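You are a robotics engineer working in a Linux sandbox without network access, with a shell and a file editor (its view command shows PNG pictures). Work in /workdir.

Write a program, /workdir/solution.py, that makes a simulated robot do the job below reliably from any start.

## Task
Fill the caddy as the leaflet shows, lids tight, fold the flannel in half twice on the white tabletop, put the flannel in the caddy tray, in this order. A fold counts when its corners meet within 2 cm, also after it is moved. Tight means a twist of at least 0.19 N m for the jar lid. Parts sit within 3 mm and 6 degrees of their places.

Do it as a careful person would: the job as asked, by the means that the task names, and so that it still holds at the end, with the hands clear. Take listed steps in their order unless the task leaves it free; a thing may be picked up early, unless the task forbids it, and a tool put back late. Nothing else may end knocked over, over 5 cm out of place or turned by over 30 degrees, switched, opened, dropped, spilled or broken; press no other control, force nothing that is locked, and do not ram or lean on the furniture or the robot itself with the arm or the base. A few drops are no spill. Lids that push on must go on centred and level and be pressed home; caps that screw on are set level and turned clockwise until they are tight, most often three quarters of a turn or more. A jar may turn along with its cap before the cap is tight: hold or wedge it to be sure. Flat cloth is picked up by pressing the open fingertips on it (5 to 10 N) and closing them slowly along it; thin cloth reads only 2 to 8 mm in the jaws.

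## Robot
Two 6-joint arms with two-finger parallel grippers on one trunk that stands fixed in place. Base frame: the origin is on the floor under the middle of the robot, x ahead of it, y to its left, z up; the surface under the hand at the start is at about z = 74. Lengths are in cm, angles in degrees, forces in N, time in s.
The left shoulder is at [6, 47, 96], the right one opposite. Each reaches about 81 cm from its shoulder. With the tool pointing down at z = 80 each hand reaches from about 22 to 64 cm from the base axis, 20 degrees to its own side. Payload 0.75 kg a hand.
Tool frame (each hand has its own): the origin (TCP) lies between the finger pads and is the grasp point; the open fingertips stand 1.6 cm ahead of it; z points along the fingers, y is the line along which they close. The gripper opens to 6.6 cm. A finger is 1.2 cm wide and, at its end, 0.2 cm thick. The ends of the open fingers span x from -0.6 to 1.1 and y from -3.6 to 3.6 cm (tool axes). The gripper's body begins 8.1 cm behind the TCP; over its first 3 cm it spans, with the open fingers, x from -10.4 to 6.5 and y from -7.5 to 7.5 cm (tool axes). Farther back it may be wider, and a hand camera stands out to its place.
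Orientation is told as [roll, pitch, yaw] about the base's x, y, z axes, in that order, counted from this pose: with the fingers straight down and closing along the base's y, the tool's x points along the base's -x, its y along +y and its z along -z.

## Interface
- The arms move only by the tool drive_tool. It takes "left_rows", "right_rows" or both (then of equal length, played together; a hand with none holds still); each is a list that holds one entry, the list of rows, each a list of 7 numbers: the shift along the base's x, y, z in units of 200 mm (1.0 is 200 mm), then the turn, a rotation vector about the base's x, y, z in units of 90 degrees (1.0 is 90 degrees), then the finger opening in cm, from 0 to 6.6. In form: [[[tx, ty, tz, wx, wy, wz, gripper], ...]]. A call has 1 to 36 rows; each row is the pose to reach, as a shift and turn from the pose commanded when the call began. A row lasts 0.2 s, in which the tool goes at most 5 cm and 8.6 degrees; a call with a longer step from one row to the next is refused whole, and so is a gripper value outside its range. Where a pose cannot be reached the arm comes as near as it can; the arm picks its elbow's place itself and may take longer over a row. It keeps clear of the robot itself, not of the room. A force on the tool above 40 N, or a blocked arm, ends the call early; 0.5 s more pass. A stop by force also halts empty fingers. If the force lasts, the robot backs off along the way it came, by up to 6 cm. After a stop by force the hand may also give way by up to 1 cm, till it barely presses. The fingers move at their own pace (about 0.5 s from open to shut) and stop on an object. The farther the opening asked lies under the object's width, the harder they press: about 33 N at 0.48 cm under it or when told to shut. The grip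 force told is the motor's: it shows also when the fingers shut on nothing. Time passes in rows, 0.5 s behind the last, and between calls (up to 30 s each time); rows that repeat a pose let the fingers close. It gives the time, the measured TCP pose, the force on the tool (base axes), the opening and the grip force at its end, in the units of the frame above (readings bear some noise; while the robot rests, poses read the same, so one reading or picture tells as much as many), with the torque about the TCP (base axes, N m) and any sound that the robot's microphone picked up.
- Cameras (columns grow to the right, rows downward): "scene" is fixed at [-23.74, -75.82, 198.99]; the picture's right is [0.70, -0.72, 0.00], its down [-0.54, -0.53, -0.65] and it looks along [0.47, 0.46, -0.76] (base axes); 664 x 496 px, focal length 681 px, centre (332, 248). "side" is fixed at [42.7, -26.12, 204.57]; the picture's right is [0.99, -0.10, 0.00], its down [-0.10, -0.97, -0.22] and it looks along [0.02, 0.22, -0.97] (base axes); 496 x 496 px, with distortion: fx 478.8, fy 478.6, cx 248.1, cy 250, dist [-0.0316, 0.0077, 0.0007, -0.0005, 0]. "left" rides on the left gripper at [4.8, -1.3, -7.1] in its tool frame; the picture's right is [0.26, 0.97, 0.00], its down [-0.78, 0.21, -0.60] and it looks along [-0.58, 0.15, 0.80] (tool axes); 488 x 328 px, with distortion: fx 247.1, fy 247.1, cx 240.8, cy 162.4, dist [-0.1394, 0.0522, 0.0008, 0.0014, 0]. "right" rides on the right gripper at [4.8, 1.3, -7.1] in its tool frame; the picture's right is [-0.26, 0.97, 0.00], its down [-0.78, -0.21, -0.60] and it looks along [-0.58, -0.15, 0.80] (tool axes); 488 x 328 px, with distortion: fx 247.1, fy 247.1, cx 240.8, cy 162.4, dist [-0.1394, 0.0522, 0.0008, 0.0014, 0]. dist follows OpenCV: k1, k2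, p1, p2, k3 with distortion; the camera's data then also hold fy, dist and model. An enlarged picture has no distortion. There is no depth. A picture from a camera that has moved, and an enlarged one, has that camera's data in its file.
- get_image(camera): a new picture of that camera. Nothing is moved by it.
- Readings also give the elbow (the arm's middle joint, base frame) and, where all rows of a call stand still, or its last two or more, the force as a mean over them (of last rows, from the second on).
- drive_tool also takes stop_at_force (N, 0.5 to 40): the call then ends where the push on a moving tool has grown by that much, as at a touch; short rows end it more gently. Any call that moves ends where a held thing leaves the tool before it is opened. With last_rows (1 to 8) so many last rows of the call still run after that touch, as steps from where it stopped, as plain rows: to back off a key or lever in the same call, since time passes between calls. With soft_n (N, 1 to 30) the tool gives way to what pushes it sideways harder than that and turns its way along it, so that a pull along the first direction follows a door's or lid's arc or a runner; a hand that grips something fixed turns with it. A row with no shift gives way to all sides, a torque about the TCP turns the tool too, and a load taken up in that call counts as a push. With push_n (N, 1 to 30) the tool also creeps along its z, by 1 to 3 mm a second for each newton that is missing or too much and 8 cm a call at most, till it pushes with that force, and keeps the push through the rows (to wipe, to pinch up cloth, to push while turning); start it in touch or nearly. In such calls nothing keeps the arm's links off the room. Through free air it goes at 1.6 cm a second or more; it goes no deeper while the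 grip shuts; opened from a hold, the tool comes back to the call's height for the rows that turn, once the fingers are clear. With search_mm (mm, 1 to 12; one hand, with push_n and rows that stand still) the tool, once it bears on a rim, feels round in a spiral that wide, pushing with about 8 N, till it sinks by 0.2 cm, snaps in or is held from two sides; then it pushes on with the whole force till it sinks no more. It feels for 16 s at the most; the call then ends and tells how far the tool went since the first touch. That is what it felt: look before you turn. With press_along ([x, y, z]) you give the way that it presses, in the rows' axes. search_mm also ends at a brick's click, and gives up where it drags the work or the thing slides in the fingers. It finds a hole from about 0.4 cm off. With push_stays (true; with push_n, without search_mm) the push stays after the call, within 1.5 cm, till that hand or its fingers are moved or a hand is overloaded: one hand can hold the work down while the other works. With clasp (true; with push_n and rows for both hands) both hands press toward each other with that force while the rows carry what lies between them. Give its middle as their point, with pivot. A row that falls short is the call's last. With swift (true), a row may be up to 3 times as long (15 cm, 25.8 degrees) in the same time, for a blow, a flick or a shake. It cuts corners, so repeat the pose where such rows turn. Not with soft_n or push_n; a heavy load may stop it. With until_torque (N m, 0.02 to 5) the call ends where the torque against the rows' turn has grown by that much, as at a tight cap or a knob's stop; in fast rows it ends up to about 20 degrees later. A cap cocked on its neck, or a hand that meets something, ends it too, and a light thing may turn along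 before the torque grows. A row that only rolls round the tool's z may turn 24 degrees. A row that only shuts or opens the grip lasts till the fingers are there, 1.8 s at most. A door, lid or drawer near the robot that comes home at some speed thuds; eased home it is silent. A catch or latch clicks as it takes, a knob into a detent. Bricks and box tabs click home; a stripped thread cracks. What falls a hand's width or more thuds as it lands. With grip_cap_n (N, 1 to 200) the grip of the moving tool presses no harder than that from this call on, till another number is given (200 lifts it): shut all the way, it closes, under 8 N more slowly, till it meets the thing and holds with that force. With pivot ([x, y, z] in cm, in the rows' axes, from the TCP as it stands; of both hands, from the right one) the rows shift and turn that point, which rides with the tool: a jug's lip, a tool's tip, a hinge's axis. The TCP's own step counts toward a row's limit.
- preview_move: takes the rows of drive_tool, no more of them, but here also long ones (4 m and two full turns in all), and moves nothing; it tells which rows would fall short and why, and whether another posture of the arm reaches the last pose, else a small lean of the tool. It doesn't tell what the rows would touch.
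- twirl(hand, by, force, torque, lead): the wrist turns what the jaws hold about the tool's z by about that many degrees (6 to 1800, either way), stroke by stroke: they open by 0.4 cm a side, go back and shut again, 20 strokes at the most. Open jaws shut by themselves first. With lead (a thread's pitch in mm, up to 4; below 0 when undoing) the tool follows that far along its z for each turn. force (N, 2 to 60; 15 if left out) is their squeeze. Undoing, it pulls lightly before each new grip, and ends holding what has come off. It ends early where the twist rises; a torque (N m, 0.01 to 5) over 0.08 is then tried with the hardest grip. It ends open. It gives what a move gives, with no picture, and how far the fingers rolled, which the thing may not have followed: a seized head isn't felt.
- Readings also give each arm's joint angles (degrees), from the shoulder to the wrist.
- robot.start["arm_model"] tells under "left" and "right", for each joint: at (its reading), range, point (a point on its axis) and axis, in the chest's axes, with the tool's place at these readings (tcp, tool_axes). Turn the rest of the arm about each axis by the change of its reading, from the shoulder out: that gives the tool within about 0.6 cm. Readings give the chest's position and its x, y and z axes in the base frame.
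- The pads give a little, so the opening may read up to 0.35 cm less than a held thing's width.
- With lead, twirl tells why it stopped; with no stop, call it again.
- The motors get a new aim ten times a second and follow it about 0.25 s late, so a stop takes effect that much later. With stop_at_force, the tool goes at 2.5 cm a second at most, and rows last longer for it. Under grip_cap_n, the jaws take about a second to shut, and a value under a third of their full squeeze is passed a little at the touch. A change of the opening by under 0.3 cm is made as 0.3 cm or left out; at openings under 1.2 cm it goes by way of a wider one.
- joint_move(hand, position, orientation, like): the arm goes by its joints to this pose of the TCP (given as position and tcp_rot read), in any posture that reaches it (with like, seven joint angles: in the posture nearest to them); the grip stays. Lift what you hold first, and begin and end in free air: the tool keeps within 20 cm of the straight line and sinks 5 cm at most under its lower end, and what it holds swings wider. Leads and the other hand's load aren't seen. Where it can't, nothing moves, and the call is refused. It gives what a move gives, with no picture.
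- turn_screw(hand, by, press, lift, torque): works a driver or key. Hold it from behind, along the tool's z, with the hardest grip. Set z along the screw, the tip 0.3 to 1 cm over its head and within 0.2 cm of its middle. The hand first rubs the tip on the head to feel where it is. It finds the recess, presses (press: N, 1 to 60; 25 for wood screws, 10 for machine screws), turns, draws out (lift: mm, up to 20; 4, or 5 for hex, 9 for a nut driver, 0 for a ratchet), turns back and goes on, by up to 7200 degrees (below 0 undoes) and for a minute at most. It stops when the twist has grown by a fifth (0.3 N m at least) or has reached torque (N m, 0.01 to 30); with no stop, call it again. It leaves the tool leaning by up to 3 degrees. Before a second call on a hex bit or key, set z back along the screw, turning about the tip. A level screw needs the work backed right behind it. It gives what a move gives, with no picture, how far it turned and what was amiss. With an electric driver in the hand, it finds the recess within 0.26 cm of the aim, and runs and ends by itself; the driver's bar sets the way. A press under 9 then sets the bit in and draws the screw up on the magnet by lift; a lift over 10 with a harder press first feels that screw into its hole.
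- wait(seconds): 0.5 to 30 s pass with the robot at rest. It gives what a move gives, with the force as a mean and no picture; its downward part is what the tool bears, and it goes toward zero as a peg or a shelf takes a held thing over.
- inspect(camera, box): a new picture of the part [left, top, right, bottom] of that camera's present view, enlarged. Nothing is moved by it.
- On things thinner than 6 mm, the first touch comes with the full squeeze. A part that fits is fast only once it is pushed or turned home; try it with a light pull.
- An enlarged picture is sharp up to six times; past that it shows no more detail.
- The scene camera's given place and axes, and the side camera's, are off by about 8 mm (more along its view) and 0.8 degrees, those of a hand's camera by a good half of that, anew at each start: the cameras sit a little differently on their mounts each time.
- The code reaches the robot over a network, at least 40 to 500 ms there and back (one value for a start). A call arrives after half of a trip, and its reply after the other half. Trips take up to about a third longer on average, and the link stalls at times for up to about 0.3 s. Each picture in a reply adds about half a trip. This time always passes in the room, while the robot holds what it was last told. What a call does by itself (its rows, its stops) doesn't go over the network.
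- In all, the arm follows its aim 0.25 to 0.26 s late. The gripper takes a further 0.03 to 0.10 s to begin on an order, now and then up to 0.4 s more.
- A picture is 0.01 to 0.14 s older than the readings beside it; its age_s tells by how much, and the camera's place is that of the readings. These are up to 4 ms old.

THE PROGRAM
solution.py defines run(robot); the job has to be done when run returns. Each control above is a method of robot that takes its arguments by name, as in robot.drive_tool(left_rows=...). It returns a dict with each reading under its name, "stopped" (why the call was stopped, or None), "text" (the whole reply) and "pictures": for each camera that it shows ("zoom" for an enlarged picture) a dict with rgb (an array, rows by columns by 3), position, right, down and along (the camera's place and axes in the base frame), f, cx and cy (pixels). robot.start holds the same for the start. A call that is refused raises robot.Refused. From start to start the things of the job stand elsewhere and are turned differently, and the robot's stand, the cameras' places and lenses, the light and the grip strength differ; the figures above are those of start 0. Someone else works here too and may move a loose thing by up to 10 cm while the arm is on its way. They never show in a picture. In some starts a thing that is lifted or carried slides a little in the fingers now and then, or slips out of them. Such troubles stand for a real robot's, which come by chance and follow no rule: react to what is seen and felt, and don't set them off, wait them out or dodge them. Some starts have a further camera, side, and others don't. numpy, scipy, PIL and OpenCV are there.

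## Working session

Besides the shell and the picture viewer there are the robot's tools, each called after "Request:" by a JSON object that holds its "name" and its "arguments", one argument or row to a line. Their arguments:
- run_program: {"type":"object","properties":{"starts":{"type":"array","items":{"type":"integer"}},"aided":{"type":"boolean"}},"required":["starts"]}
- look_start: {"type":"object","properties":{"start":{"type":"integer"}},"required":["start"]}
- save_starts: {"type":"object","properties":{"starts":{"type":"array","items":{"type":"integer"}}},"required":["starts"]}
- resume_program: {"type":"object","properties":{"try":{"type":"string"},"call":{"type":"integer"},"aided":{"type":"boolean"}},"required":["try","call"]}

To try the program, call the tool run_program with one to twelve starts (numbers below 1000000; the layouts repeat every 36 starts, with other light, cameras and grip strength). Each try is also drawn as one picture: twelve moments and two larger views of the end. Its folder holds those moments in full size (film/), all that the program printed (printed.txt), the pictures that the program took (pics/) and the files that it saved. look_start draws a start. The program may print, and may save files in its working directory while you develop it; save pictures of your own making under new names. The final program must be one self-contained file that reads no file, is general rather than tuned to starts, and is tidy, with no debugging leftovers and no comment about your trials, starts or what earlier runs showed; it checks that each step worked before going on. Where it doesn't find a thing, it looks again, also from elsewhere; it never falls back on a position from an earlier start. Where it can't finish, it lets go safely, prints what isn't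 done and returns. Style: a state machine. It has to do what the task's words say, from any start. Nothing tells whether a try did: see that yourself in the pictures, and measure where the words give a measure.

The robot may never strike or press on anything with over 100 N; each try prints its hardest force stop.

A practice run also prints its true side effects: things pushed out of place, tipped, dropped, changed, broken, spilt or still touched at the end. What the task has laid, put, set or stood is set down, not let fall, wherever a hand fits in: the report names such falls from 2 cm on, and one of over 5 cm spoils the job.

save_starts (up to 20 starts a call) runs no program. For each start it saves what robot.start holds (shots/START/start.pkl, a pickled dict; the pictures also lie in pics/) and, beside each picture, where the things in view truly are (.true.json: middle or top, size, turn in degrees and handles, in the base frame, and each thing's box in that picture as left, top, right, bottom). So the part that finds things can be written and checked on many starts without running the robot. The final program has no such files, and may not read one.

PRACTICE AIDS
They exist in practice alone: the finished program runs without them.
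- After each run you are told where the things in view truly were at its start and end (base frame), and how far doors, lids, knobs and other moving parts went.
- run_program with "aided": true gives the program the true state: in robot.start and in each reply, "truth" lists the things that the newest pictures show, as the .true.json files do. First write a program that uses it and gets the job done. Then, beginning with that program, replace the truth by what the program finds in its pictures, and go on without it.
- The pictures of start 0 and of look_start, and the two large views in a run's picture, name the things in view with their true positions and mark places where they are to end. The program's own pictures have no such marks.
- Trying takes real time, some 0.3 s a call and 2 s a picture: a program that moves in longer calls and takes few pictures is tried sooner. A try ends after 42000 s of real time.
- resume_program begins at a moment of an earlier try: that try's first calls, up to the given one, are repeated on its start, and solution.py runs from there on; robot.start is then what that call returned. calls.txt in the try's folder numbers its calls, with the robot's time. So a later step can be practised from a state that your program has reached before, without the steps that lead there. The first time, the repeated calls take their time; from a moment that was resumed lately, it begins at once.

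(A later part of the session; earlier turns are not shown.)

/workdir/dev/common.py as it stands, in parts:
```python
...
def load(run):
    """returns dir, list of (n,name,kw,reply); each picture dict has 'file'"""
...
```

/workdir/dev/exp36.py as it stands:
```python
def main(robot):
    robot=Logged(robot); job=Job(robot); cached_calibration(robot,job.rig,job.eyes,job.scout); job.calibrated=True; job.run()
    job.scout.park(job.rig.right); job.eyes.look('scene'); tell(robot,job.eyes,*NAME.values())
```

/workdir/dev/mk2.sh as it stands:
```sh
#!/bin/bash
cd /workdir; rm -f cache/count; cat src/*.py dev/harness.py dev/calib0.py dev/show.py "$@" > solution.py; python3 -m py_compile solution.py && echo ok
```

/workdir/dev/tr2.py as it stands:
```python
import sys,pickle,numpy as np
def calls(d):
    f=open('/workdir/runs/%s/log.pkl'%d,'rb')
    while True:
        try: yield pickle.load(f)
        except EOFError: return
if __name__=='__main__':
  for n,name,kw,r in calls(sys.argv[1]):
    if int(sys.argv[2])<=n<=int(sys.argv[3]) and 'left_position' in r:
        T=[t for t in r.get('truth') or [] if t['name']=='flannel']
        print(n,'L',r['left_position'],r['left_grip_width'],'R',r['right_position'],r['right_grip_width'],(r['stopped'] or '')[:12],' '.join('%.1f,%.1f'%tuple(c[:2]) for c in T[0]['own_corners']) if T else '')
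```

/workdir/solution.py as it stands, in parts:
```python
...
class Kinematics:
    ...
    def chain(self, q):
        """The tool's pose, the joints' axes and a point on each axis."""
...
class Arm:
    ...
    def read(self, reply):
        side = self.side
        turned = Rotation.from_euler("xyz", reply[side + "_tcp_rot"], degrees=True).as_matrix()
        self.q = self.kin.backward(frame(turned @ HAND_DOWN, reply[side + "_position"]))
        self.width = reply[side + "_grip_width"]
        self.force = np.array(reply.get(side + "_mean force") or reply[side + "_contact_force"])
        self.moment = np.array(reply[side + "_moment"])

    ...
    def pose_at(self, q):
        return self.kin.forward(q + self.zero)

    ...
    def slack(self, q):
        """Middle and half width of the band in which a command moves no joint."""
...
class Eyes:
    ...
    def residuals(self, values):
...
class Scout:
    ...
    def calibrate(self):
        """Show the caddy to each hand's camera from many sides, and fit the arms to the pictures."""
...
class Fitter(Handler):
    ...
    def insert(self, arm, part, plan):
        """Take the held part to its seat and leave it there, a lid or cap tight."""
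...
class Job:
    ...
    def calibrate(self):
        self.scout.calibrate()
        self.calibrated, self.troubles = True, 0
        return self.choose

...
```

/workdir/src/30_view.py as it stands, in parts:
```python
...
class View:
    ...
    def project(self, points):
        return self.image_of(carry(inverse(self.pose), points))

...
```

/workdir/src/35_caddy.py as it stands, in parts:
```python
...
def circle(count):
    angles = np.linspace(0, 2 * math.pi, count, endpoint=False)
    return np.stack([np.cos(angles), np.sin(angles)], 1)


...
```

```bash
cd /workdir && grep -n -iE "brush|TROUBLE" runs/146_start3631/debug.txt | cut -c1-240 | head -50; cat > dev/tb.py <<'E'
import pickle,sys,numpy as np
run=sys.argv[1]; name=sys.argv[2]
f=open(f'runs/{run}/log.pkl','rb'); last=None
while True:
    try: n,c,kw,d=pickle.load(f)
    except EOFError: break
    for t in d.get('truth') or []:
        if name in t['name']:
            s={k:v for k,v in t.items() if k in('middle','top','centre','center','size','turn','tilt')}
            if s!=last:
                print(n,c,d.get('t'),s,'L',d.get('left_position'),d.get('left_tcp_rot'),'R',d.get('right_position')); last=s
E
python3 dev/tb.py 146_start3631 brush | cut -c1-300 | head -30; cat dev/tr3.py
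```

```text
18:TROUBLE the pictures of the caddy do not agree
36:TROUBLE the pictures of the caddy do not agree
46:TROUBLE the pictures of the caddy do not agree
49:survey left 27 18 {'sieve': 5.9, 'cap': 7.6, 'loupe': 6.2, 'lid': 9.4, 'bottle': 3.0, 'brush': 4.6}
50:survey left 30 42 {'sieve': 5.9, 'cap': 7.6, 'loupe': 6.2, 'lid': 9.4, 'bottle': 4.6, 'brush': 4.6, 'jar': 5.3}
51:survey left 41 36 {'sieve': 5.9, 'cap': 7.6, 'loupe': 6.2, 'lid': 9.4, 'bottle': 6.6, 'brush': 4.6, 'jar': 5.3}
52:survey left 53 33 {'sieve': 5.9, 'cap': 7.6, 'loupe': 6.2, 'lid': 9.4, 'bottle': 6.6, 'brush': 4.6, 'jar': 6.4}
193:survey left 27 18 {'brush': 4.6}
194:survey left 30 42 {'brush': 4.6}
195:survey left 41 36 {'brush': 4.6}
196:survey left 53 33 {'brush': 4.6}
197:UNDER brush 22.09
198:pick left brush [ 1.8   0.   -0.21 -1.16] fit [-0.75  0.45 -0.26] 0.21 18
200:TROUBLE 444 hand_over the brush is not where it was [(array([35.69, 40.92, 86.7 ]), 6.6), (array([ 27.77, -50.03, 101.94]), 6.57)]
201:TRUE ring brush [63.99 21.68  4.5 ] [34.2, 41.5, 78.5] 0 [74.0, 83.1]
204:survey left 27 18 {'brush': 4.4}
205:survey left 30 42 {'brush': 4.4}
206:survey left 41 36 {'brush': 4.4}
207:survey left 53 33 {'brush': 4.4}
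210:survey left 27 18 {'brush': 4.5}
211:survey left 30 42 {'brush': 4.5}
212:survey left 41 36 {'brush': 4.5}
213:survey left 53 33 {'brush': 4.5}
214:UNDER brush 22.1
215:pick left brush [ 1.68  0.    0.58 -1.16] fit [-0.23  1.12  0.04] 0.38 33
218:TROUBLE 484 hand_over the brush is not in the jaws [(array([35.27, 41.84, 78.84]), 0.0), (array([ 27.67, -50.03, 101.94]), 6.57)]
219:TRUE ring brush [59.28 25.58  0.8 ] [29.4, 37.7, 74.8] 90 [73.7, 75.9]
234:TROUBLE 516 survey not found: brush [(array([ 54.6 ,  42.  , 101.32]), 0.99), (array([ 45.5 , -17.46,  99.73]), 6.57)]
235:TRUE ring brush [59.28 25.58  0.8 ] [29.4, 37.7, 74.8] 90 [73.7, 75.9]
240:survey left 41 36 {'brush': 2.7}
241:survey left 53 33 {'brush': 2.7}
244:survey left 27 18 {'brush': 2.6}
245:survey left 30 42 {'brush': 2.6}
246:survey left 41 36 {'brush': 2.6}
247:survey left 53 33 {'brush': 2.6}
248:UNDER brush 18.73
249:pick left brush [ 1.8   0.   -0.38 -1.16] fit [-1.08  0.4   0.  ] 0.11 9
251:TROUBLE 549 hand_over the brush is not where it was [(array([31.19, 36.76, 86.54]), 6.6), (array([ 27.84, -49.9 , 102.08]), 6.57)]
252:TRUE ring brush [59.28 25.58  0.8 ] [29.4, 37.7, 74.8] 90 [73.7, 75.9]
259:TRUE ring brush [59.28 25.58  0.8 ] [29.4, 37.7, 74.8] 90 [73.7, 75.9]
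0 start 0.0 {'centre': [34.2, 41.5, 78.5], 'size': [1.6, 1.6, 9.1], 'tilt': 0} L [27.36, 9.15, 107.77] [0.7, 0.5, -0.2] R [27.1, -9.86, 106.94]
483 drive_tool 888.6 {'centre': [34.0, 41.2, 78.6], 'size': [1.6, 1.6, 9.1], 'tilt': 2} L [35.29, 41.87, 78.86] [0.1, 0.2, 33.1] R [28.0, -50.62, 101.89]
484 drive_tool 890.0 {'centre': [29.4, 37.7, 74.8], 'size': [1.6, 1.6, 9.1], 'tilt': 90} L [35.27, 41.84, 78.84] [0.1, 0.2, 33.2] R [28.0, -50.62, 101.89]
import sys; sys.path.insert(0,'/workdir/dev')
from tr2 import calls
s=sys.argv[4] if len(sys.argv)>4 else 'left'
for n,name,kw,r in calls(sys.argv[1]):
    if int(sys.argv[2])<=n<=int(sys.argv[3]) and s+'_position' in r:
        print(n,len(kw.get(s+'_rows',[[]])[0]),r[s+'_position'],r[s+'_tcp_rot'],r[s+'_grip_width'],'F',r[s+'_contact_force'],'M',r[s+'_moment'],'q',r[s+'_joint angles'],(r['stopped'] or '')[:18])
```

```bash
cd /workdir && sed -n 1,60p runs/146_start3631/debug.txt | cut -c1-200; cat dev/calib0.py; python3 dev/tb.py 146_start3631 caddy | cut -c1-200 | head
```

```text
caddy_view 0.94 175 [ 43.86 -25.84  79.01] [0.04 0.07 0.24]
calib right [ 40.63 -27.67  95.17] 0.97 149 0.29 [ 42.34 -25.45  78.92]
calib right [ 40.79 -35.94  91.96] 0.94 331 1.04 [ 41.85 -24.94  78.87]
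calib right [ 50.42 -27.65 103.29] 0.97 144 0.79 [ 41.68 -25.17  78.79]
calib right [ 45.19 -27.68  89.63] 0.97 354 0.73 [ 41.67 -25.2   78.83]
calib right [ 49.52 -32.69 102.73] 0.94 165 0.75 [ 41.65 -25.2   78.76]
calib right [ 46.32 -29.83  89.19] 0.97 312 0.9 [ 41.65 -25.24  78.81]
calib right [ 46.39 -17.23 102.17] 0.97 248 1.49 [ 41.65 -25.26  78.82]
calib right [ 37.75 -24.75  93.53] 0.98 193 1.46 [ 41.65 -25.26  78.83]
calib left [43.62 -8.67 89.98] 0.88 332 1.41 [ 41.56 -25.14  79.14]
calib left [ 27.75 -14.35  99.98] 0.96 223 1.4 [ 41.66 -25.3   78.92]
calib left [ 25.74 -12.78  97.78] 0.92 201 1.41 [ 41.66 -25.3   78.89]
calib left [ 32.26 -16.47  91.15] 0.93 324 1.4 [ 41.64 -25.28  78.98]
calib left [43.96 -4.77 99.99] 0.99 188 7.81 [ 41.75 -25.48  78.79]
calib left [41.51 -0.1  93.49] 0.9 280 7.57 [ 41.75 -25.49  78.88]
calib left [41.13  8.45 99.17] 0.94 154 8.35 [ 41.76 -25.51  78.87]
calib left [43.54 -1.98 96.64] 0.91 176 10.73 [ 41.75 -25.5   78.87]
TROUBLE the pictures of the caddy do not agree
caddy_view 0.96 174 [ 41.77 -25.48  78.83] [0.03 0.07 0.25]
calib right [ 36.5  -27.74 101.83] 0.98 200 0.34 [ 42.34 -25.4   79.03]
calib right [ 39.05 -35.25  91.6 ] 0.91 309 1.09 [ 41.88 -24.92  79.04]
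calib right [ 47.   -21.06  94.28] 0.94 164 0.75 [ 41.74 -25.16  78.56]
calib right [ 38.3  -25.64  93.76] 0.99 174 0.95 [ 41.68 -25.18  78.46]
calib right [ 49.07 -37.51 100.04] 0.95 201 1.0 [ 41.71 -25.2   78.59]
calib right [ 44.17 -30.37  94.32] 0.95 183 1.11 [ 41.7  -25.2   78.57]
calib right [ 41.67 -11.84  98.74] 0.94 167 1.17 [ 41.69 -25.21  78.62]
calib right [ 36.   -25.19  92.89] 0.96 178 1.2 [ 41.69 -25.21  78.66]
calib left [43.73 -8.58 90.1 ] 0.89 343 1.14 [ 41.57 -25.04  79.05]
calib left [ 27.69 -14.63 100.1 ] 0.97 225 1.23 [ 41.67 -25.21  78.87]
calib left [ 25.63 -12.89  98.03] 0.91 201 1.24 [ 41.68 -25.23  78.85]
calib left [ 32.27 -16.44  91.23] 0.93 325 1.37 [ 41.63 -25.15  79.05]
calib left [43.83 -4.84 99.99] 0.99 187 7.32 [ 41.74 -25.34  78.85]
calib left [41.55 -0.16 93.69] 0.91 277 7.33 [ 41.77 -25.41  78.87]
calib left [41.05  8.39 99.28] 0.95 156 8.01 [ 41.77 -25.42  78.88]
calib left [43.65 -2.04 96.48] 0.93 181 10.45 [ 41.76 -25.4   78.87]
TROUBLE the pictures of the caddy do not agree
caddy_view 0.97 177 [ 41.76 -25.42  78.83] [0.03 0.07 0.25]
calib right [ 36.69 -27.85 101.84] 0.95 195 0.32 [ 42.35 -25.33  79.02]
calib right [ 38.77 -35.08  91.58] 0.9 301 1.0 [ 41.9  -24.9   79.03]
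calib right [ 46.78 -21.11  94.15] 0.95 167 0.58 [ 41.72 -25.18  78.59]
calib right [ 38.43 -25.62  93.89] 0.99 173 0.74 [ 41.69 -25.19  78.52]
calib right [ 48.79 -37.4  100.02] 0.95 200 0.85 [ 41.69 -25.21  78.62]
calib right [ 44.21 -30.46  94.35] 0.97 188 0.97 [ 41.67 -25.22  78.59]
calib right [ 41.49 -11.77  98.85] 0.94 171 9.52 [ 41.67 -25.22  78.71]
calib right [ 36.03 -25.16  93.06] 0.97 178 9.58 [ 41.67 -25.22  78.69]
TROUBLE the pictures of the caddy do not agree
survey right 27 -5 {'sieve': 5.9, 'cap': 7.6}
survey right 42 -5 {'sieve': 5.9, 'cap': 7.6, 'loupe': 6.0}
survey left 27 18 {'sieve': 5.9, 'cap': 7.6, 'loupe': 6.2, 'lid': 9.4, 'bottle': 3.0, 'brush': 4.6}
survey left 30 42 {'sieve': 5.9, 'cap': 7.6, 'loupe': 6.2, 'lid': 9.4, 'bottle': 4.6, 'brush': 4.6, 'jar': 5.3}
survey left 41 36 {'sieve': 5.9, 'cap': 7.6, 'loupe': 6.2, 'lid': 9.4, 'bottle': 6.6, 'brush': 4.6, 'jar': 5.3}
survey left 53 33 {'sieve': 5.9, 'cap': 7.6, 'loupe': 6.2, 'lid': 9.4, 'bottle': 6.6, 'brush': 4.6, 'jar': 6.4}
UNDER jar 19.84
pick left jar [ 1.68  0.   -0.87 -1.05] fit [-0.8  -0.78 -0.13] 0.48 90
gripped 5.12 0.02 [0.11 0.02 0.04]
hold jar 5.12 [-0.02 -0.07 -0.32  0.03 -0.67] [0.02 0.02 0.05 0.42 0.31] 0.33 47
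hold jar 5.08 [ 0.02 -0.21 -0.3  -0.38 -0.28] [0.01 0.01 0.02 0.36 0.27] 0.7 98
set_down -0.08 [-1.1  1.4 13.2]
pick right jar [1.49 0.21 1.19 0.3 ] fit [-0.07 -0.02  0.09] 0.83 166
gripped 5.05 0.07 [-0.11  0.08 -0.36]
def cached_calibration(robot,rig,eyes,scout):
    key='/workdir/cache/c2_'+'_'.join(str(v) for v in robot.start['left_position']+robot.start['right_position'])
    if _os.path.exists(key):
        eyes.errors,eyes.caddy=_pk.load(open(key,'rb'))
        for arm,errors in zip(rig.arms,eyes.errors.reshape(2,12)): arm.zero,arm.mount=np.radians(errors[:6]),arm.given_mount@nudge(errors[6:])
    else:
        for k in range(3):
            try: scout.calibrate(); break
            except Trouble as e: dbg('TROUBLE',e)
        _pk.dump((eyes.errors,eyes.caddy),open(key,'wb'))
def counter():
    f='/workdir/cache/count'; import fcntl
    with open(f,'a+') as h:
        fcntl.flock(h,fcntl.LOCK_EX); h.seek(0); n=len(h.read()); h.write('x')
    return n
def resumed_job(raw,run):
    robot=Logged(raw); now=robot.start; robot.start=_pk.load(open('/workdir/runs/%s/log.pkl'%run,'rb'))[3]
    for c,p in robot.start['pictures'].items():
        f='/workdir/runs/%s/pics/000_%s.png'%(run,c)
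        p['rgb']=cv2.imread(f)[:,:,::-1] if _os.path.exists(f) else _pk.load(open('/workdir/shots/%s/start.pkl'%run.split('start')[1],'rb'))['pictures'][c]['rgb']
    job=Job(robot); cached_calibration(robot,job.rig,job.eyes,job.scout); job.calibrated=True
    for a in job.rig.arms: a.read(now); a.lag=a.slack(a.q)[0]; a.grip=min(a.width,6.6)
    return robot,job
0 start 0.0 {'centre': [42.1, -25.6, 75.5], 'size': [20.4, 29.6, 3.0], 'tilt': 0} L [27.36, 9.15, 107.77] [0.7, 0.5, -0.2] R [27.1, -9.86, 106.94]
0 start 0.0 {'top': [37.6, -24.7, 74.8], 'size': [18.4, 18.4]} L [27.36, 9.15, 107.77] [0.7, 0.5, -0.2] R [27.1, -9.86, 106.94]
1 drive_tool 2.0 {'centre': [42.1, -25.6, 75.5], 'size': [20.4, 29.6, 3.0], 'tilt': 0} L [27.32, 9.13, 107.78] [0.6, 0.6, -0.2] R [35.44, -27.95, 104.95]
1 drive_tool 2.0 {'top': [37.6, -24.7, 74.8], 'size': [18.4, 18.4]} L [27.32, 9.13, 107.78] [0.6, 0.6, -0.2] R [35.44, -27.95, 104.95]
2 get_image None {'centre': [42.1, -25.6, 75.5], 'size': [20.4, 29.6, 3.0], 'tilt': 0} L None None R None
2 get_image None {'top': [37.6, -24.7, 74.8], 'size': [18.4, 18.4]} L None None R None
3 drive_tool 6.7 {'centre': [42.1, -25.6, 75.5], 'size': [20.4, 29.6, 3.0], 'tilt': 0} L [30.07, 41.94, 101.81] [0.2, 0.4, -11.9] R [35.4, -27.97, 104.93]
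3 drive_tool 6.7 {'top': [37.6, -24.7, 74.8], 'size': [18.4, 18.4]} L [30.07, 41.94, 101.81] [0.2, 0.4, -11.9] R [35.4, -27.97, 104.93]
4 drive_tool 8.4 {'centre': [42.1, -25.6, 75.5], 'size': [20.4, 29.6, 3.0], 'tilt': 0} L [30.06, 41.95, 101.78] [0.2, 0.4, -12.0] R [41.12, -27.67, 94.92]
4 drive_tool 8.4 {'top': [37.6, -24.7, 74.8], 'size': [18.4, 18.4]} L [30.06, 41.95, 101.78] [0.2, 0.4, -12.0] R [41.12, -27.67, 94.92]Traceback (most recent call last):
  File "/workdir/dev/tb.py", line 11, in <module>
    print(n,c,d.get('t'),s,'L',d.get('left_position'),d.get('left_tcp_rot'),'R',d.get('right_position')); last=s
    ~~~~~^^^^^^^^^^^^^^^^^^^^^^^^^^^^^^^^^^^^^^^^^^^^^^^^^^^^^^^^^^^^^^^^^^^^^^^^^^^^^^^^^^^^^^^^^^^^^^^
BrokenPipeError: [Errno 32] Broken pipe
```

```bash
cd /workdir && grep -l "do not agree" runs/*/debug.txt; grep -E "^pick left" runs/146_start3631/debug.txt; ls cache | head -80
```

```text
runs/053_start69/debug.txt
runs/141_start3619/debug.txt
runs/146_start3609/debug.txt
runs/146_start3631/debug.txt
pick left jar [ 1.68  0.   -0.87 -1.05] fit [-0.8  -0.78 -0.13] 0.48 90
pick left lid [ 1.05  0.   -0.26 -1.08] fit [-0.99 -0.7   0.05] 0.85 61
pick left bottle [ 1.8   0.   -0.47 -1.14] fit [-0.76 -0.26  0.03] 0.56 55
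pick left cap [ 1.76  0.   -0.79 -0.88] fit [-1.6  -0.19 -0.08] 0.7 33
pick left loupe [ 1.8   0.   -0.45 -1.13] fit [-0.89 -0.4   0.04] 0.72 42
pick left brush [ 1.8   0.   -0.21 -1.16] fit [-0.75  0.45 -0.26] 0.21 18
pick left brush [ 1.68  0.    0.58 -1.16] fit [-0.23  1.12  0.04] 0.38 33
pick left brush [ 1.8   0.   -0.38 -1.16] fit [-1.08  0.4   0.  ] 0.11 9
30.04_18.71_107.89_33.73_-10.19_98.45
30.94_17.19_105.59_33.55_-10.81_100.19
31.71_15.64_106.28_31.88_-15.2_102.43
31.73_15.6_106.66_33.14_-11.85_100.89
31.83_15.4_103.73_33.19_-11.96_105.09
31.84_15.34_105.65_27.61_-8.43_106.67
32.42_14.13_105.42_34.0_-9.26_100.13
32.89_12.68_104.44_31.5_-15.83_104.6
35.11_22.63_102.36_38.6_-15.67_98.41
35.33_22.29_97.95_34.0_-9.47_102.58
36.64_20.06_102.4_33.2_-11.87_101.1
36.66_19.93_103.2_28.11_-6.42_108.28
36.91_19.55_102.04_26.61_-11.16_106.73
37.67_17.92_99.99_34.01_-9.18_99.9
37.73_24.89_99.34_28.14_-6.4_104.36
38.64_15.48_95.7_31.99_-14.77_100.93
41.68_26.9_104.09_32.91_-12.7_104.52
42.66_25.29_100.22_33.57_-10.73_99.25
body.pk
c2_26.37_11.78_106.93_37.57_-17.9_100.6
c2_26.95_10.54_106.82_33.0_-12.46_103.88
c2_27.36_9.15_107.77_27.1_-9.86_106.94
c2_30.04_18.71_107.89_33.73_-10.19_98.45
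c2_30.54_17.83_108.74_32.25_-14.34_104.99
c2_30.68_17.6_105.92_33.04_-12.26_99.17
c2_30.97_17.05_106.16_33.97_-9.24_102.09
c2_31.41_16.25_105.78_27.85_-7.34_106.25
c2_31.43_16.05_103.84_33.34_-11.43_102.84
c2_31.46_16.08_105.46_33.3_-11.45_101.29
c2_31.46_16.21_107.31_33.23_-11.65_100.08
c2_31.4_16.08_103.17_33.74_-10.35_102.02
c2_31.71_15.64_106.28_31.88_-15.2_102.43
c2_31.72_15.59_103.74_39.76_-12.42_95.66
c2_31.83_15.4_103.73_33.19_-11.96_105.09
c2_31.8_15.36_104.31_27.81_-7.51_106.16
c2_32.01_14.95_103.05_27.71_-7.99_105.96
c2_32.33_14.2_103.43_27.62_-8.28_104.47
c2_32.42_14.13_105.42_34.0_-9.26_100.13
c2_32.65_13.31_100.75_36.86_-19.46_103.66
c2_32.69_13.27_100.02_33.53_-10.81_98.76
c2_32.95_12.55_104.57_38.37_-16.21_95.73
c2_33.12_29.83_98.07_34.68_-5.93_102.18
c2_34.65_23.36_108.73_33.0_-12.34_99.73
c2_34.66_23.35_101.82_27.59_-8.33_104.66
c2_34.81_23.0_106.15_34.5_-7.07_98.74
c2_34.93_22.85_104.25_27.59_-8.37_106.07
c2_34.94_22.98_105.03_27.97_-6.91_105.47
c2_35.11_22.63_102.36_38.6_-15.67_98.41
c2_35.33_22.29_97.95_34.0_-9.47_102.58
c2_35.93_21.32_106.1_33.99_-9.06_101.08
c2_36.08_21.03_102.84_33.9_-9.73_103.32
c2_36.24_25.4_102.46_34.71_-6.38_101.9
c2_36.59_20.03_98.24_33.99_-9.41_103.88
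c2_36.91_19.55_102.04_26.61_-11.16_106.73
c2_37.0_19.26_99.63_27.97_-7.05_106.53
c2_37.53_18.24_101.34_32.53_-13.69_105.63
c2_37.57_18.13_99.62_33.44_-11.01_98.96
c2_37.61_18.05_100.1_32.48_-13.66_99.0
c2_37.67_17.92_99.99_34.01_-9.18_99.9
c2_38.28_34.08_98.75_35.12_-2.26_95.59
c2_38.36_27.24_102.99_27.58_-8.41_105.99
c2_39.33_20.46_98.33_33.21_-11.77_99.39
c2_40.31_27.76_98.19_34.29_-7.97_103.4
c2_40.38_26.74_104.69_33.81_-9.91_100.12
c2_40.49_23.42_99.11_28.31_-5.5_107.22
c2_40.57_20.37_99.94_33.19_-11.67_97.89
c2_41.68_26.9_104.09_32.91_-12.7_104.52
c2_41.87_26.8_101.45_33.4_-11.32_103.75
c2_42.17_25.79_102.08_33.28_-11.54_98.52
c2_42.66_25.29_100.22_33.57_-10.73_99.25
c2_45.28_33.29_99.53_27.37_-9.2_106.79
c2_47.0_35.43_98.48_34.57_-6.89_102.4
pics
sources
var
```

```bash
cd /workdir && ls runs/146_start3631/pics | head -20; ls dev | tr '\n' ' '; echo; cat dev/tr2.py; for r in 141_start3619 146_start3609; do sed -n 1,40p runs/$r/debug.txt | grep -E "calib|TROUBLE|caddy_view" | cut -c1-120; echo; done
```

```text
000_left.json
000_left.png
000_right.json
000_right.png
000_scene.json
000_scene.png
000_side.json
000_side.png
002_right.json
002_right.png
006_right.json
006_right.png
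009_right.json
009_right.png
011_zoom.json
011_zoom.png
014_right.json
014_right.png
017_right.json
017_right.png
c2.sh calib0.py calls.py cl0.py cl1.py cl10.py cl11.py cl12.py cl13.py cl14.py cl15.py cl16.py cl17.py cl18.py cl19.py cl2.py cl3.py cl4.py cl5.py cl6.py cl7.py cl8.py cl9.py common.py cs.sh dr.sh dry.py exp1.py exp10.py exp11.py exp12.py exp13.py exp14.py exp15.py exp16.py exp17.py exp18.py exp19.py exp2.py exp20.py exp21.py exp22.py exp23.py exp24.py exp25.py exp26.py exp27.py exp28.py exp29.py exp3.py exp30.py exp31.py exp32.py exp33.py exp34.py exp35.py exp36.py exp37.py exp38.py exp39.py exp4.py exp40.py exp41.py exp42.py exp43.py exp44.py exp45.py exp46.py exp47.py exp48.py exp49.py exp5.py exp50.py exp51.py exp52.py exp53.py exp54.py exp55.py exp56.py exp57.py exp58.py exp59.py exp6.py exp60.py exp61.py exp62.py exp63.py exp64.py exp65.py exp66.py exp67.py exp68.py exp69.py exp7.py exp70.py exp71.py exp72.py exp73.py exp74.py exp75.py exp76.py exp77.py exp78.py exp79.py exp8.py exp80.py exp81.py exp82.py exp83.py exp84.py exp85.py exp86.py exp87.py exp9.py exp_base.py f2.py f2.sh f3.py f4.py f5.py f6.sh final.sh fl.py grid.sh harness.py kin0.py l.sh lay.py lib.py mk.sh mk2.sh mock.py mont.py pm.sh pnp0.py rect.py roll.py row.sh rs.py s1.sh show.py sub.py sum.sh t1.py t10.py t2.py t3.py t4.py t5.py t6.py t7.py t8.py t9.py tail.py tb.py tb1.py tb2.py tb3.py tc1.py tf.py tf2.py tl1.py tl2.py tp.py tq.py tq10.py tq11.py tq12.py tq13.py tq14.py tq15.py tq16.py tq17.py tq18.py tq19.py tq2.py tq20.py tq21.py tq3.py tq4.py tq5.py tq6.py tq7.py tq8.py tq9.py tr2.py tr3.py trace.py ts.py 
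import sys,pickle,numpy as np
def calls(d):
    f=open('/workdir/runs/%s/log.pkl'%d,'rb')
    while True:
        try: yield pickle.load(f)
        except EOFError: return
if __name__=='__main__':
  for n,name,kw,r in calls(sys.argv[1]):
    if int(sys.argv[2])<=n<=int(sys.argv[3]) and 'left_position' in r:
        T=[t for t in r.get('truth') or [] if t['name']=='flannel']
        print(n,'L',r['left_position'],r['left_grip_width'],'R',r['right_position'],r['right_grip_width'],(r['stopped'] or '')[:12],' '.join('%.1f,%.1f'%tuple(c[:2]) for c in T[0]['own_corners']) if T else '')
caddy_view 0.95 185 [ 44.83 -29.04  77.61] [0.03 0.06 0.25]
calib right [ 41.69 -29.26  94.83] 0.95 142 0.7 [ 42.6  -26.05  77.37]
calib right [ 40.74 -38.22  91.8 ] 0.91 344 0.43 [ 42.38 -25.14  74.29]
calib right [ 51.22 -31.26 103.08] 0.92 155 0.52 [ 42.56 -25.21  73.29]
calib right [ 45.95 -31.03  89.75] 0.95 351 0.74 [ 42.6  -25.2   73.12]
calib right [ 41.47 -20.36 101.15] 0.98 167 1.11 [ 42.55 -25.18  72.98]
calib right [ 46.87 -33.18  89.2 ] 0.97 231 1.17 [ 42.59 -25.2   73.08]
calib right [ 50.6  -25.5  103.21] 0.91 153 3.01 [ 42.56 -25.21  72.98]
calib right [ 39.04 -27.65  93.51] 0.98 161 11.85 [ 42.62 -25.24  73.14]
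TROUBLE the pictures of the caddy do not agree
caddy_view 0.99 182 [ 42.57 -25.24  73.04] [0.04 0.07 0.25]
calib right [ 40.04 -27.77  94.69] 0.97 168 0.42 [ 42.59 -25.4   76.78]
calib right [ 37.94 -35.74  91.02] 0.97 294 0.44 [ 42.44 -25.08  74.11]
calib right [ 46.84 -29.24  89.13] 0.99 361 0.6 [ 42.57 -25.16  73.33]
calib right [ 48.24 -21.18  94.79] 0.98 164 1.09 [ 42.52 -25.18  72.97]
calib right [ 49.57 -30.18 102.92] 0.94 112 1.71 [ 42.49 -25.16  73.04]
calib right [ 44.15 -31.56 102.8 ] 0.98 197 1.98 [ 42.48 -25.16  73.01]
calib right [ 36.41 -24.94  93.16] 0.96 171 2.14 [ 42.53 -25.18  73.05]
calib right [ 38.94 -13.85  99.72] 0.94 212 2.18 [ 42.51 -25.21  73.1 ]
calib left [ 33.31 -16.15  90.62] 0.95 270 2.16 [ 42.85 -25.81  72.22]
calib left [ 28.18 -14.55  99.81] 0.91 203 2.15 [ 42.86 -25.82  72.22]
calib left [ 19.92  -9.31 103.88] 0.91 208 2.15 [ 42.97 -26.02  71.9 ]
calib left [ 26.58 -13.06  97.96] 0.92 193 2.15 [ 42.97 -26.02  71.92]
calib left [42.13 -0.32 93.95] 0.93 346 2.26 [ 42.98 -26.04  72.01]
calib left [43.96 -9.7  90.09] 0.92 266 2.31 [ 42.98 -26.05  72.02]
calib left [41.61  7.9  99.35] 0.96 188 2.33 [ 42.97 -26.03  72.06]
calib left [44.23 -2.19 96.4 ] 0.91 170 2.31 [ 42.97 -26.03  72.06]
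TROUBLE 71 hand_over the jar is not where it was [(array([45.97, 29.11, 83.26]), 6.6), (array([ 27.7 , -50.02, 102.1 ]),

caddy_view 0.98 174 [ 42.45 -31.41  69.59] [0.03 0.06 0.23]
calib right [ 37.03 -33.19 101.97] 0.95 209 0.35 [ 43.66 -30.59  69.58]
calib right [ 36.38 -41.15  91.13] 0.95 299 0.47 [ 43.91 -30.43  68.84]
calib right [ 46.88 -38.08  94.88] 0.97 191 0.74 [ 44.12 -30.28  68.51]
calib right [ 47.06 -27.11 102.86] 0.96 170 1.55 [ 44.19 -30.29  68.71]
calib right [ 37.2  -31.92  94.12] 0.93 215 1.46 [ 44.22 -30.33  68.7 ]
calib right [ 44.33 -36.17  89.21] 0.93 248 1.45 [ 44.2  -30.28  68.42]
calib right [ 51.53 -28.34 102.66] 0.94 212 1.51 [ 44.2  -30.28  68.47]
calib right [ 36.74 -30.23  93.59] 0.96 160 2.61 [ 44.21 -30.27  68.29]
calib left [44.9  -5.24 94.5 ] 0.77 251 2.63 [ 44.16 -30.15  68.46]
calib left [ 21.58 -14.43 104.51] 0.91 193 2.78 [ 44.11 -30.05  68.72]
calib left [ 28.44 -17.95  97.54] 0.92 167 2.81 [ 44.12 -30.07  68.71]
calib left [43.42  2.78 99.34] 0.86 163 2.84 [ 44.08 -30.    68.83]
calib left [46.04 -7.3  96.37] 0.82 149 8.8 [ 44.11 -30.05  68.72]
calib left [46.08 -7.31 96.43] 0.85 154 8.36 [ 44.14 -30.1   68.59]
calib left [46.15 -7.35 96.7 ] 0.82 148 7.2 [ 44.17 -30.15  68.44]
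calib left [ 43.42  11.31 104.63] 0.9 154 8.07 [ 44.11 -30.04  68.69]
TROUBLE the pictures of the caddy do not agree
caddy_view 0.98 183 [ 44.2  -30.07  68.61] [0.04 0.06 0.25]
calib right [ 41.03 -32.24  95.04] 0.97 174 0.2 [ 43.82 -30.62  69.51]
calib right [ 38.05 -40.28  91.43] 0.95 290 0.42 [ 43.92 -30.46  68.7 ]
calib right [ 48.1  -34.63  89.84] 0.98 348 0.74 [ 44.14 -30.26  68.42]
calib right [ 50.34 -26.54  95.14] 0.95 167 1.46 [ 44.21 -30.26  68.6 ]
calib right [ 51.1  -35.43 103.49] 0.93 114 2.02 [ 44.22 -30.27  68.55]
calib right [ 46.1  -34.94  89.4 ] 0.97 312 2.26 [ 44.2  -30.26  68.52]
calib right [ 38.31 -29.11  93.85] 0.97 172 3.16 [ 44.21 -30.25  68.27]
calib right [ 42.4  -18.15 100.25] 0.94 204 3.43 [ 44.21 -30.24  68.13]
calib left [45.01 -4.96 94.54] 0.78 250 3.44 [ 44.15 -30.11  68.33]
calib left [ 21.74 -14.27 104.45] 0.9 191 3.43 [ 44.1  -30.01  68.59]
calib left [ 28.65 -17.92  97.64] 0.9 169 3.42 [ 44.08 -29.97  68.69]
calib left [43.59  2.84 99.36] 0.87 163 3.42 [ 44.06 -29.92  68.78]
calib left [46.12 -7.38 96.5 ] 0.86 155 9.8 [ 44.08 -29.95  68.7 ]
calib left [46.16 -7.23 96.48] 0.86 156 8.86 [ 44.1  -30.    68.57]
calib left [46.22 -7.36 96.97] 0.85 153 7.6 [ 44.13 -30.06  68.4 ]
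calib left [ 43.38  11.35 104.86] 0.89 154 8.62 [ 44.08 -29.97  68.68]
TROUBLE the pictures of the caddy do not agree
caddy_view 0.99 185 [ 44.09 -29.97  68.65] [0.04 0.06 0.25]
calib right [ 40.74 -32.29  95.12] 0.95 175 0.19 [ 43.76 -30.62  69.53]
calib right [ 38.01 -40.17  91.58] 0.96 290 0.5 [ 43.92 -30.41  68.73]
calib right [ 48.06 -34.63  89.86] 0.99 349 0.85 [ 44.19 -30.28  68.31]
```

```bash
cd /workdir && dev/mk2.sh dev/exp36.py && cat > dev/replay.py <<'E'
import sys,json,glob,pickle,numpy as np,cv2,os
sys.path.insert(0,'/workdir/dev')
from tr2 import calls
os.makedirs('/tmp/rp',exist_ok=True); os.chdir('/tmp/rp')
G={}
exec(open('/workdir/solution.py').read(),G)
class Refused(Exception): pass
class Replay:
    Refused=Refused
    def __init__(s,run):
        s.run=run; s.log=list(calls(run)); s.n=0; s.start=s.get(0)
    def get(s,n):
        _,name,kw,r=s.log[n]
        for c,p in r.get('pictures',{}).items():
            f='/workdir/runs/%s/pics/%03d_%s.png'%(s.run,n,c)
            if os.path.exists(f): p['rgb']=cv2.imread(f)[:,:,::-1]
        return r
    def __getattr__(s,name):
        def call(**kw):
            s.n+=1
            assert s.log[s.n][1]==name,(s.n,name,s.log[s.n][1])
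            return s.get(s.n)
        return call
E
cat > dev/tq22.py <<'E'
exec(open('/workdir/dev/replay.py').read())
np.set_printoptions(precision=2,suppress=True,linewidth=200)
R=Replay(sys.argv[1]); job=G['Job'](R)
for k in range(int(sys.argv[2])):
    try: job.scout.calibrate(); print('ok')
    except G['Trouble'] as e: print(e)
    e=job.eyes
    vals=np.concatenate([e.errors,G['table_values'](e.caddy)])
    res=e.residuals(vals)
    print(e.errors.reshape(2,12))
    for s,r in zip(e.sightings,res):
        arm=e.arms[s.camera]
        cam=arm.pose_at(s.q)@arm.mount
        true_cam=e.caddy@G['inverse'](s.relative)
        hand=arm.pose_at(s.q); th=true_cam@G['inverse'](arm.mount)
        off=G['inverse'](hand)@th
        _,axes,piv=arm.kin.chain(s.q)
        rv=np.degrees(hand[:3,:3]@G['turn_of'](off[:3,:3]))
        print(s.camera[0],np.degrees(s.q).round(0),'%.1f'%np.linalg.norm(r),'wrist',np.linalg.solve(axes[3:].T,rv),'load',-arm.slack(s.q)[0][3:5]/arm.SAG[3:5],'g6 %.2f'%hand[2,1])
E
python3 dev/tq22.py 146_start3631 3
```

```text
okTraceback (most recent call last):
  File "/workdir/dev/tq22.py", line 5, in <module>
    try: job.scout.calibrate(); print('ok')
         ~~~~~~~~~~~~~~~~~~~^^
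  File "<string>", line 1236, in calibrate
  File "<string>", line 915, in look
  File "<string>", line 471, in __init__
KeyError: 'rgb'
```

```bash
cd /workdir && head -14 runs/146_start3631/calls.txt | cut -c1-150; python3 - <<'E'
import sys; sys.path.insert(0,'dev')
from tr2 import calls
for n,name,kw,r in calls('146_start3631'):
    if n<20: print(n,name,list(r.get('pictures',{})))
E
ls runs/146_start3631/pics | grep png | head -30 | tr '\n' ' '; ls runs/146_start3631/pics | wc -l
```

```text
1 2.0 s drive_tool
2 2.3 s get_image
3 6.7 s drive_tool
4 8.4 s drive_tool
5 8.8 s get_image
6 14.1 s drive_tool
7 14.4 s get_image
8 17.6 s drive_tool
9 18.0 s inspect
10 20.2 s drive_tool
11 20.5 s get_image
12 27.1 s drive_tool
13 27.4 s get_image
14 31.6 s drive_tool
0 start ['scene', 'right', 'left', 'side']
1 drive_tool []
2 get_image ['right']
3 drive_tool []
4 drive_tool []
5 get_image ['right']
6 drive_tool []
7 get_image ['right']
8 drive_tool []
9 inspect ['zoom']
10 drive_tool []
11 get_image ['right']
12 drive_tool []
13 get_image ['right']
14 drive_tool []
15 get_image ['right']
16 drive_tool []
17 get_image ['right']
18 drive_tool []
19 get_image ['right']
000_left.png 000_right.png 000_scene.png 000_side.png 002_right.png 006_right.png 009_right.png 011_zoom.png 014_right.png 017_right.png 019_right.png 022_right.png 024_right.png 029_left.png 033_left.png 035_zoom.png 038_left.png 041_zoom.png 043_zoom.png 045_zoom.png 048_zoom.png 051_right.png 055_right.png 058_right.png 060_right.png 063_right.png 065_right.png 069_right.png 071_right.png 074_right.png 342
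```

```bash
cd /workdir && python3 - <<'E'
import re
s=open('dev/replay.py').read()
s=s.replace("s.n=0; s.start","""s.n=0
        fs=sorted((f for f in glob.glob('/workdir/runs/%s/pics/*.png'%run) if not os.path.basename(f).startswith('000')),key=lambda f:int(os.path.basename(f).split('_')[0]))
        s.files=dict(zip([(n,c) for n,_,_,r in s.log[1:] for c in r.get('pictures',{})],fs))
        s.start""").replace("f='/workdir/runs/%s/pics/%03d_%s.png'%(s.run,n,c)","f=s.files.get((n,c),'/workdir/runs/%s/pics/000_%s.png'%(s.run,c))")
open('dev/replay.py','w').write(s)
E
python3 dev/tq22.py 146_start3631 3; python3 dev/tq22.py 146_start3609 1;  python3 dev/tq22.py 141_start3619 1
```

```text
the pictures of the caddy do not agree
[[ 1.07 -0.05 -0.44 -2.89  2.81  3.12  0.29 -0.28 -0.28  0.    0.28  0.25]
 [-0.31 -0.21  0.1   1.49  0.96 -0.2   0.13 -0.16 -0.83  0.15 -0.31 -0.25]]
r [29. 11. 97. -0. 72.  2.] 0.8 wrist [-0.   -0.01 -0.04] load [0.01 0.13] g6 0.02
r [  14.   -7.  133.   14.   25. -124.] 1.6 wrist [ 0.26  0.07 -0.16] load [-0.16  0.31] g6 -0.49
r [  29.   33.   48.  -15.  106. -101.] 0.8 wrist [-0.37  0.07 -0.14] load [ 0.07 -0.11] g6 0.17
r [ 33.  18. 100. -18.  57. -86.] 0.7 wrist [-0.03 -0.03  0.05] load [0.07 0.07] g6 -0.08
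r [ 10.  37.  46.  21. 117.  10.] 0.9 wrist [0.07 0.56 0.03] load [-0.25 -0.13] g6 0.32
r [ 10.  19. 104.  34.  55.  63.] 1.0 wrist [ 0.07  0.08 -0.02] load [-0.21  0.02] g6 0.17
r [ 36.  31.  53.  -2.  96. 109.] 1.4 wrist [0.27 0.08 0.05] load [ 0.15 -0.03] g6 -0.00
r [ 38.  -5. 126. -12.  29. 118.] 0.9 wrist [ 0.05 -0.22 -0.15] load [0.17 0.33] g6 0.49
l [-55.  44.  65. -11.  27. 116.] 1.3 wrist [-0.17 -0.04  0.16] load [0.19 0.5 ] g6 0.68
l [ -74.   33.   63.   14.   38. -119.] 1.0 wrist [ 0.03 -0.11 -0.01] load [-0.24  0.5 ] g6 -0.69
l [ -75.   30.   75.   19.   30. -106.] 1.4 wrist [ 0.03 -0.04 -0.  ] load [-0.25  0.51] g6 -0.70
l [-70.  45.  59.  12.  28. -96.] 1.6 wrist [-0.09 -0.12  0.04] load [-0.2   0.56] g6 -0.70
l [-53.  42.  42.  -3.  64.  88.] 8.3 wrist [ 1.21  0.58 -0.31] load [0.16 0.42] g6 0.49
l [-51.  25.  91. -19.  19. 106.] 2.6 wrist [-0.59  0.07  0.54] load [0.2  0.49] g6 0.69
l [-44.   9. 103. -27.  25. 118.] 2.3 wrist [-0.3   0.04  0.24] load [0.26 0.42] g6 0.70
l [-51.  28.  80. -16.  27. 122.] 10.7 wrist [ 1.33  0.36 -0.85] load [0.21 0.49] g6 0.70
the pictures of the caddy do not agree
[[ 1.13 -0.04 -0.44 -2.97  2.86  3.24  0.28 -0.29 -0.35 -0.05  0.29  0.26]
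 [-0.23 -0.22  0.02  1.51  1.01 -0.15  0.11 -0.2  -0.8   0.11 -0.27 -0.22]]
r [33.  1. 97. -2. 81.  4.] 0.7 wrist [-0.13  0.07  0.03] load [0.03 0.14] g6 -0.00
r [  16.   -9.  136.   14.   24. -124.] 1.8 wrist [0.04 0.03 0.03] load [-0.16  0.31] g6 -0.50
r [ 41.  43.  51. -24. 105. -90.] 1.6 wrist [-0.11 -0.29  0.01] load [ 0.19 -0.25] g6 0.33
r [ 48.   7. 111. -35.  60. -64.] 1.1 wrist [-0.16 -0.06  0.04] load [0.25 0.01] g6 -0.16
r [  5.  34.  56.  17. 112. -40.] 0.8 wrist [ 0.15 -0.    0.07] load [-0.31 -0.21] g6 0.49
r [ 10.  11. 104.  32.  62.  66.] 1.1 wrist [-0.    0.24  0.11] load [-0.23  0.03] g6 0.17
r [ 48.  41.  42. -12. 107.  97.] 1.1 wrist [-0.01 -0.07 -0.09] load [ 0.28 -0.16] g6 -0.18
r [ 39.  -7. 130. -12.  27. 118.] 0.9 wrist [ 0.33 -0.04 -0.32] load [0.17 0.33] g6 0.49
l [-55.  44.  64. -10.  28. 114.] 1.2 wrist [-0.12 -0.05  0.12] load [0.18 0.51] g6 0.68
l [ -74.   34.   62.   14.   39. -119.] 1.0 wrist [-0.   -0.28 -0.01] load [-0.25  0.5 ] g6 -0.69
l [ -76.   30.   74.   19.   31. -105.] 0.7 wrist [-0.01 -0.15  0.02] load [-0.25  0.51] g6 -0.69
l [-70.  45.  59.  12.  28. -96.] 2.1 wrist [-0.21 -0.19  0.14] load [-0.2   0.56] g6 -0.70
l [-53.  42.  42.  -2.  64.  88.] 7.9 wrist [ 1.24  0.61 -0.37] load [0.16 0.42] g6 0.49
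l [-51.  25.  91. -19.  19. 105.] 2.4 wrist [-0.4  -0.03  0.36] load [0.19 0.5 ] g6 0.69
l [-44.   9. 103. -26.  25. 117.] 1.9 wrist [-0.26  0.03  0.19] load [0.25 0.43] g6 0.70
l [-51.  28.  80. -15.  26. 122.] 10.4 wrist [ 1.45  0.35 -0.98] load [0.21 0.49] g6 0.70
the pictures of the caddy do not agree
[[ 0.    0.    0.    0.    0.    0.    0.    0.    0.    0.    0.    0.  ]
 [ 0.   -0.28  0.09  1.56  0.97  0.22  0.13 -0.2  -0.79  0.13 -0.25 -0.19]]
r [32.  1. 97. -2. 81.  3.] 0.8 wrist [-0.16  0.04  0.06] load [0.03 0.14] g6 -0.00
r [  17.  -10.  136.   13.   23. -123.] 0.8 wrist [-0.41 -0.01  0.38] load [-0.16  0.32] g6 -0.50
r [ 41.  43.  52. -24. 104. -89.] 1.1 wrist [-0.02 -0.18  0.03] load [ 0.19 -0.25] g6 0.32
r [ 48.   7. 111. -35.  60. -65.] 0.7 wrist [-0.22  0.24 -0.  ] load [0.25 0.01] g6 -0.17
r [  5.  34.  57.  17. 112. -40.] 1.0 wrist [ 0.23 -0.14  0.1 ] load [-0.31 -0.21] g6 0.49
r [ 10.  11. 104.  32.  62.  66.] 0.5 wrist [0.08 0.07 0.03] load [-0.23  0.03] g6 0.17
r [ 49.  41.  43. -12. 107.  97.] 9.6 wrist [ 0.39 -1.46 -0.08] load [ 0.28 -0.16] g6 -0.17
r [ 39.  -7. 130. -13.  27. 118.] 0.8 wrist [-0.07  0.1  -0.05] load [0.17 0.33] g6 0.49
the pictures of the caddy do not agree
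[[ 0.54 -0.23  0.25 -0.41 -1.45 -1.84  0.18  0.26 -0.61  0.41 -0.35 -0.33]
 [ 0.35  0.37 -0.67  0.19 -2.01  1.23  0.2  -0.09  0.47  0.16 -0.39 -0.28]]
r [ 24.  -4. 103.   0.  82.   4.] 0.9 wrist [ 0.11 -0.02 -0.03] load [0.01 0.13] g6 0.01
r [   6.  -17.  144.   16.   27. -107.] 1.3 wrist [-0.17  0.02  0.14] load [-0.19  0.29] g6 -0.49
r [  12.   14.   93.   -0.   75. -109.] 1.3 wrist [ 0.06 -0.15  0.02] load [-0.11 -0.07] g6 -0.00
r [ 35.  35.  49. -24. 118. -74.] 1.5 wrist [0.53 0.05 0.11] load [ 0.17 -0.24] g6 0.18
r [ 43.  -1. 121. -35.  63. -41.] 1.4 wrist [ 0.15 -0.2   0.02] load [ 0.27 -0.01] g6 -0.33
r [  1.  12. 113.  37.  57.  58.] 0.9 wrist [ 0.12  0.1  -0.05] load [-0.23 -0.05] g6 0.16
r [ 17.  35.  46.  13. 109.  99.] 1.7 wrist [0.23 0.03 0.08] load [-0.04 -0.15] g6 -0.17
r [ 32. -12. 134. -12.  32. 119.] 2.7 wrist [ 0.66 -0.14 -0.49] load [0.18 0.29] g6 0.49
l [-52.  36.  72. -14.  29. 100.] 1.9 wrist [-0.36  0.04  0.37] load [0.21 0.51] g6 0.71
l [ -80.   29.   63.   17.   46. -102.] 1.2 wrist [-0.14  0.11  0.03] load [-0.29  0.48] g6 -0.70
l [-74.  43.  52.  12.  43. -94.] 1.9 wrist [ 0.22  0.13 -0.18] load [-0.24  0.52] g6 -0.70
l [-46.  20.  88. -23.  32. 114.] 2.4 wrist [-0.53  0.26  0.55] load [0.28 0.43] g6 0.70
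l [-52.  41.  58. -13.  39. 121.] 7.6 wrist [ 0.95  0.33 -0.35] load [0.23 0.47] g6 0.69
l [-52.  41.  58. -13.  39. 121.] 8.1 wrist [ 0.88  0.45 -0.25] load [0.23 0.47] g6 0.69
l [-52.  41.  58. -13.  39. 120.] 6.7 wrist [ 1.02  0.29 -0.42] load [0.23 0.47] g6 0.70
l [-38.   7.  95. -28.  41. 122.] 1.7 wrist [-0.45  0.36  0.47] load [0.36 0.36] g6 0.69
the pictures of the caddy do not agree
[[ 0.    0.    0.    0.    0.    0.    0.    0.    0.    0.    0.    0.  ]
 [-0.   -0.32  0.04  5.17 -0.51  4.3   0.15  0.05 -0.21  0.11  0.21  0.25]]
r [25. 11. 98. -0. 72.  2.] 0.6 wrist [-0.1   0.11  0.04] load [0.   0.12] g6 0.08
r [  11.   -8.  134.    9.   25. -123.] 1.4 wrist [-0.11  0.09  0.13] load [-0.14  0.31] g6 -0.51
r [  24.   32.   51.  -19.  106. -103.] 1.1 wrist [ 0.11  0.06 -0.06] load [ 0.12 -0.13] g6 0.16
r [ 28.  16. 102. -22.  57. -90.] 1.0 wrist [-0.09  0.14 -0.03] load [0.11 0.04] g6 -0.10
r [ 45.  35.  54. -25. 115.  -7.] 2.4 wrist [ 0.15  0.17 -0.09] load [ 0.31 -0.18] g6 -0.32
r [  6.  18. 106.  31.  56.  59.] 1.1 wrist [ 0.25  0.1  -0.13] load [-0.18  0.02] g6 0.17
r [ 21.  37.  42.   8. 110.  78.] 3.2 wrist [0.66 0.05 0.27] load [ 0.02 -0.09] g6 -0.09
r [ 33.  -6. 127. -16.  30. 114.] 11.9 wrist [ 0.92  1.87 -0.24] load [0.2  0.31] g6 0.49
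```

```bash
cd /workdir && cat > dev/tq23.py <<'E'
exec(open('/workdir/dev/replay.py').read())
np.set_printoptions(precision=2,suppress=True,linewidth=200)
R=Replay(sys.argv[1]); job=G['Job'](R)
store=[]
orig=G['Eyes'].note
def note(self,arm,view,fit): store.append((arm,view,fit,arm.q.copy())); orig(self,arm,view,fit)
G['Eyes'].note=note
for k in range(int(sys.argv[2])):
    store.clear()
    try: job.scout.calibrate(); print('ok')
    except G['Trouble'] as e: print(e)
ims=[]
for k in map(int,sys.argv[3:]):
    arm,view,fit,q=store[k]
    im=np.clip(view.image*200,0,255).astype(np.uint8)[:,:,::-1]; s=2
    im=cv2.resize(im,None,fx=s,fy=s,interpolation=cv2.INTER_CUBIC)
    e=G['caddy_edges'](view,fit.pose)
    for u in view.project(G['carry'](fit.pose,e.points)): cv2.circle(im,tuple(int(v) for v in (u+.5)*s),1,(0,0,255),-1)
    view.pose=arm.pose_at(q)@arm.mount
    for u in view.project(G['carry'](job.eyes.caddy,e.points)): cv2.circle(im,tuple(int(v) for v in (u+.5)*s),1,(0,255,0),-1)
    f2=G['sight_caddy'](view,job.eyes.caddy,0.0)
    print(k,fit.support,fit.count,fit.values,fit.spread,'again',f2.support,f2.count,f2.values)
    ims.append(cv2.resize(im,None,fx=800/im.shape[0],fy=800/im.shape[0]))
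cv2.imwrite('/workdir/view/m.png',np.hstack(ims))
E
python3 dev/tq23.py 146_start3631 1 12 15; python3 dev/tq23.py 146_start3631 3 6 | tail -1;  python3 dev/tq23.py 141_start3619 1 7; python3 dev/tq23.py 146_start3609 1 12 13 14; python3 dev/tq23.py 146_start3631 1 12 15 >/dev/null
```

```text
the pictures of the caddy do not agree
12 0.9947089947089947 188 [-0.73 -0.1  -0.74  0.45  0.88 -0.6 ] [0.08 0.05 0.08 0.39 0.25 0.34] again 0.9838709677419355 183 [-0.14  0.12  0.03  0.08  0.12 -0.15]
15 0.9072164948453608 176 [-0.72 -0.14 -0.46  0.21  0.94 -0.3 ] [0.08 0.05 0.06 0.36 0.19 0.34] again 0.9010416666666666 173 [-0.05  0.02 -0.04 -0.04  0.    0.03]
6 0.9447513812154696 171 [-0.59 -0.09 -0.5   0.6   1.62 -0.9 ] [0.07 0.05 0.09 0.44 0.33 0.33] again 0.9378531073446328 166 [ 0.02  0.05  0.04  0.01 -0.04 -0.05]
the pictures of the caddy do not agree
7 0.9757575757575757 161 [-0.24 -0.2  -0.6  -1.48 -1.3   0.77] [0.04 0.04 0.06 0.37 0.41 0.19] again 0.9935897435897436 155 [-0.02  0.04 -0.07 -0.13 -0.17 -0.04]
the pictures of the caddy do not agree
12 0.8186813186813187 149 [-0.64 -0.27 -0.38  0.21  1.04 -0.43] [0.1  0.05 0.08 0.38 0.21 0.36] again 0.8044692737430168 144 [ 0.05  0.1   0.05 -0.27  0.07  0.23]
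13 0.8461538461538461 154 [-0.64 -0.21 -0.38  0.07  1.06 -0.23] [0.1  0.05 0.08 0.38 0.21 0.36] again 0.8611111111111112 155 [ 0.04  0.12  0.05 -0.37  0.09  0.32]
14 0.8222222222222222 148 [-0.6  -0.14 -0.36  0.13  0.99 -0.28] [0.1  0.06 0.08 0.39 0.22 0.38] again 0.807909604519774 143 [ 0.05  0.14  0.04 -0.24  0.05  0.21]
```

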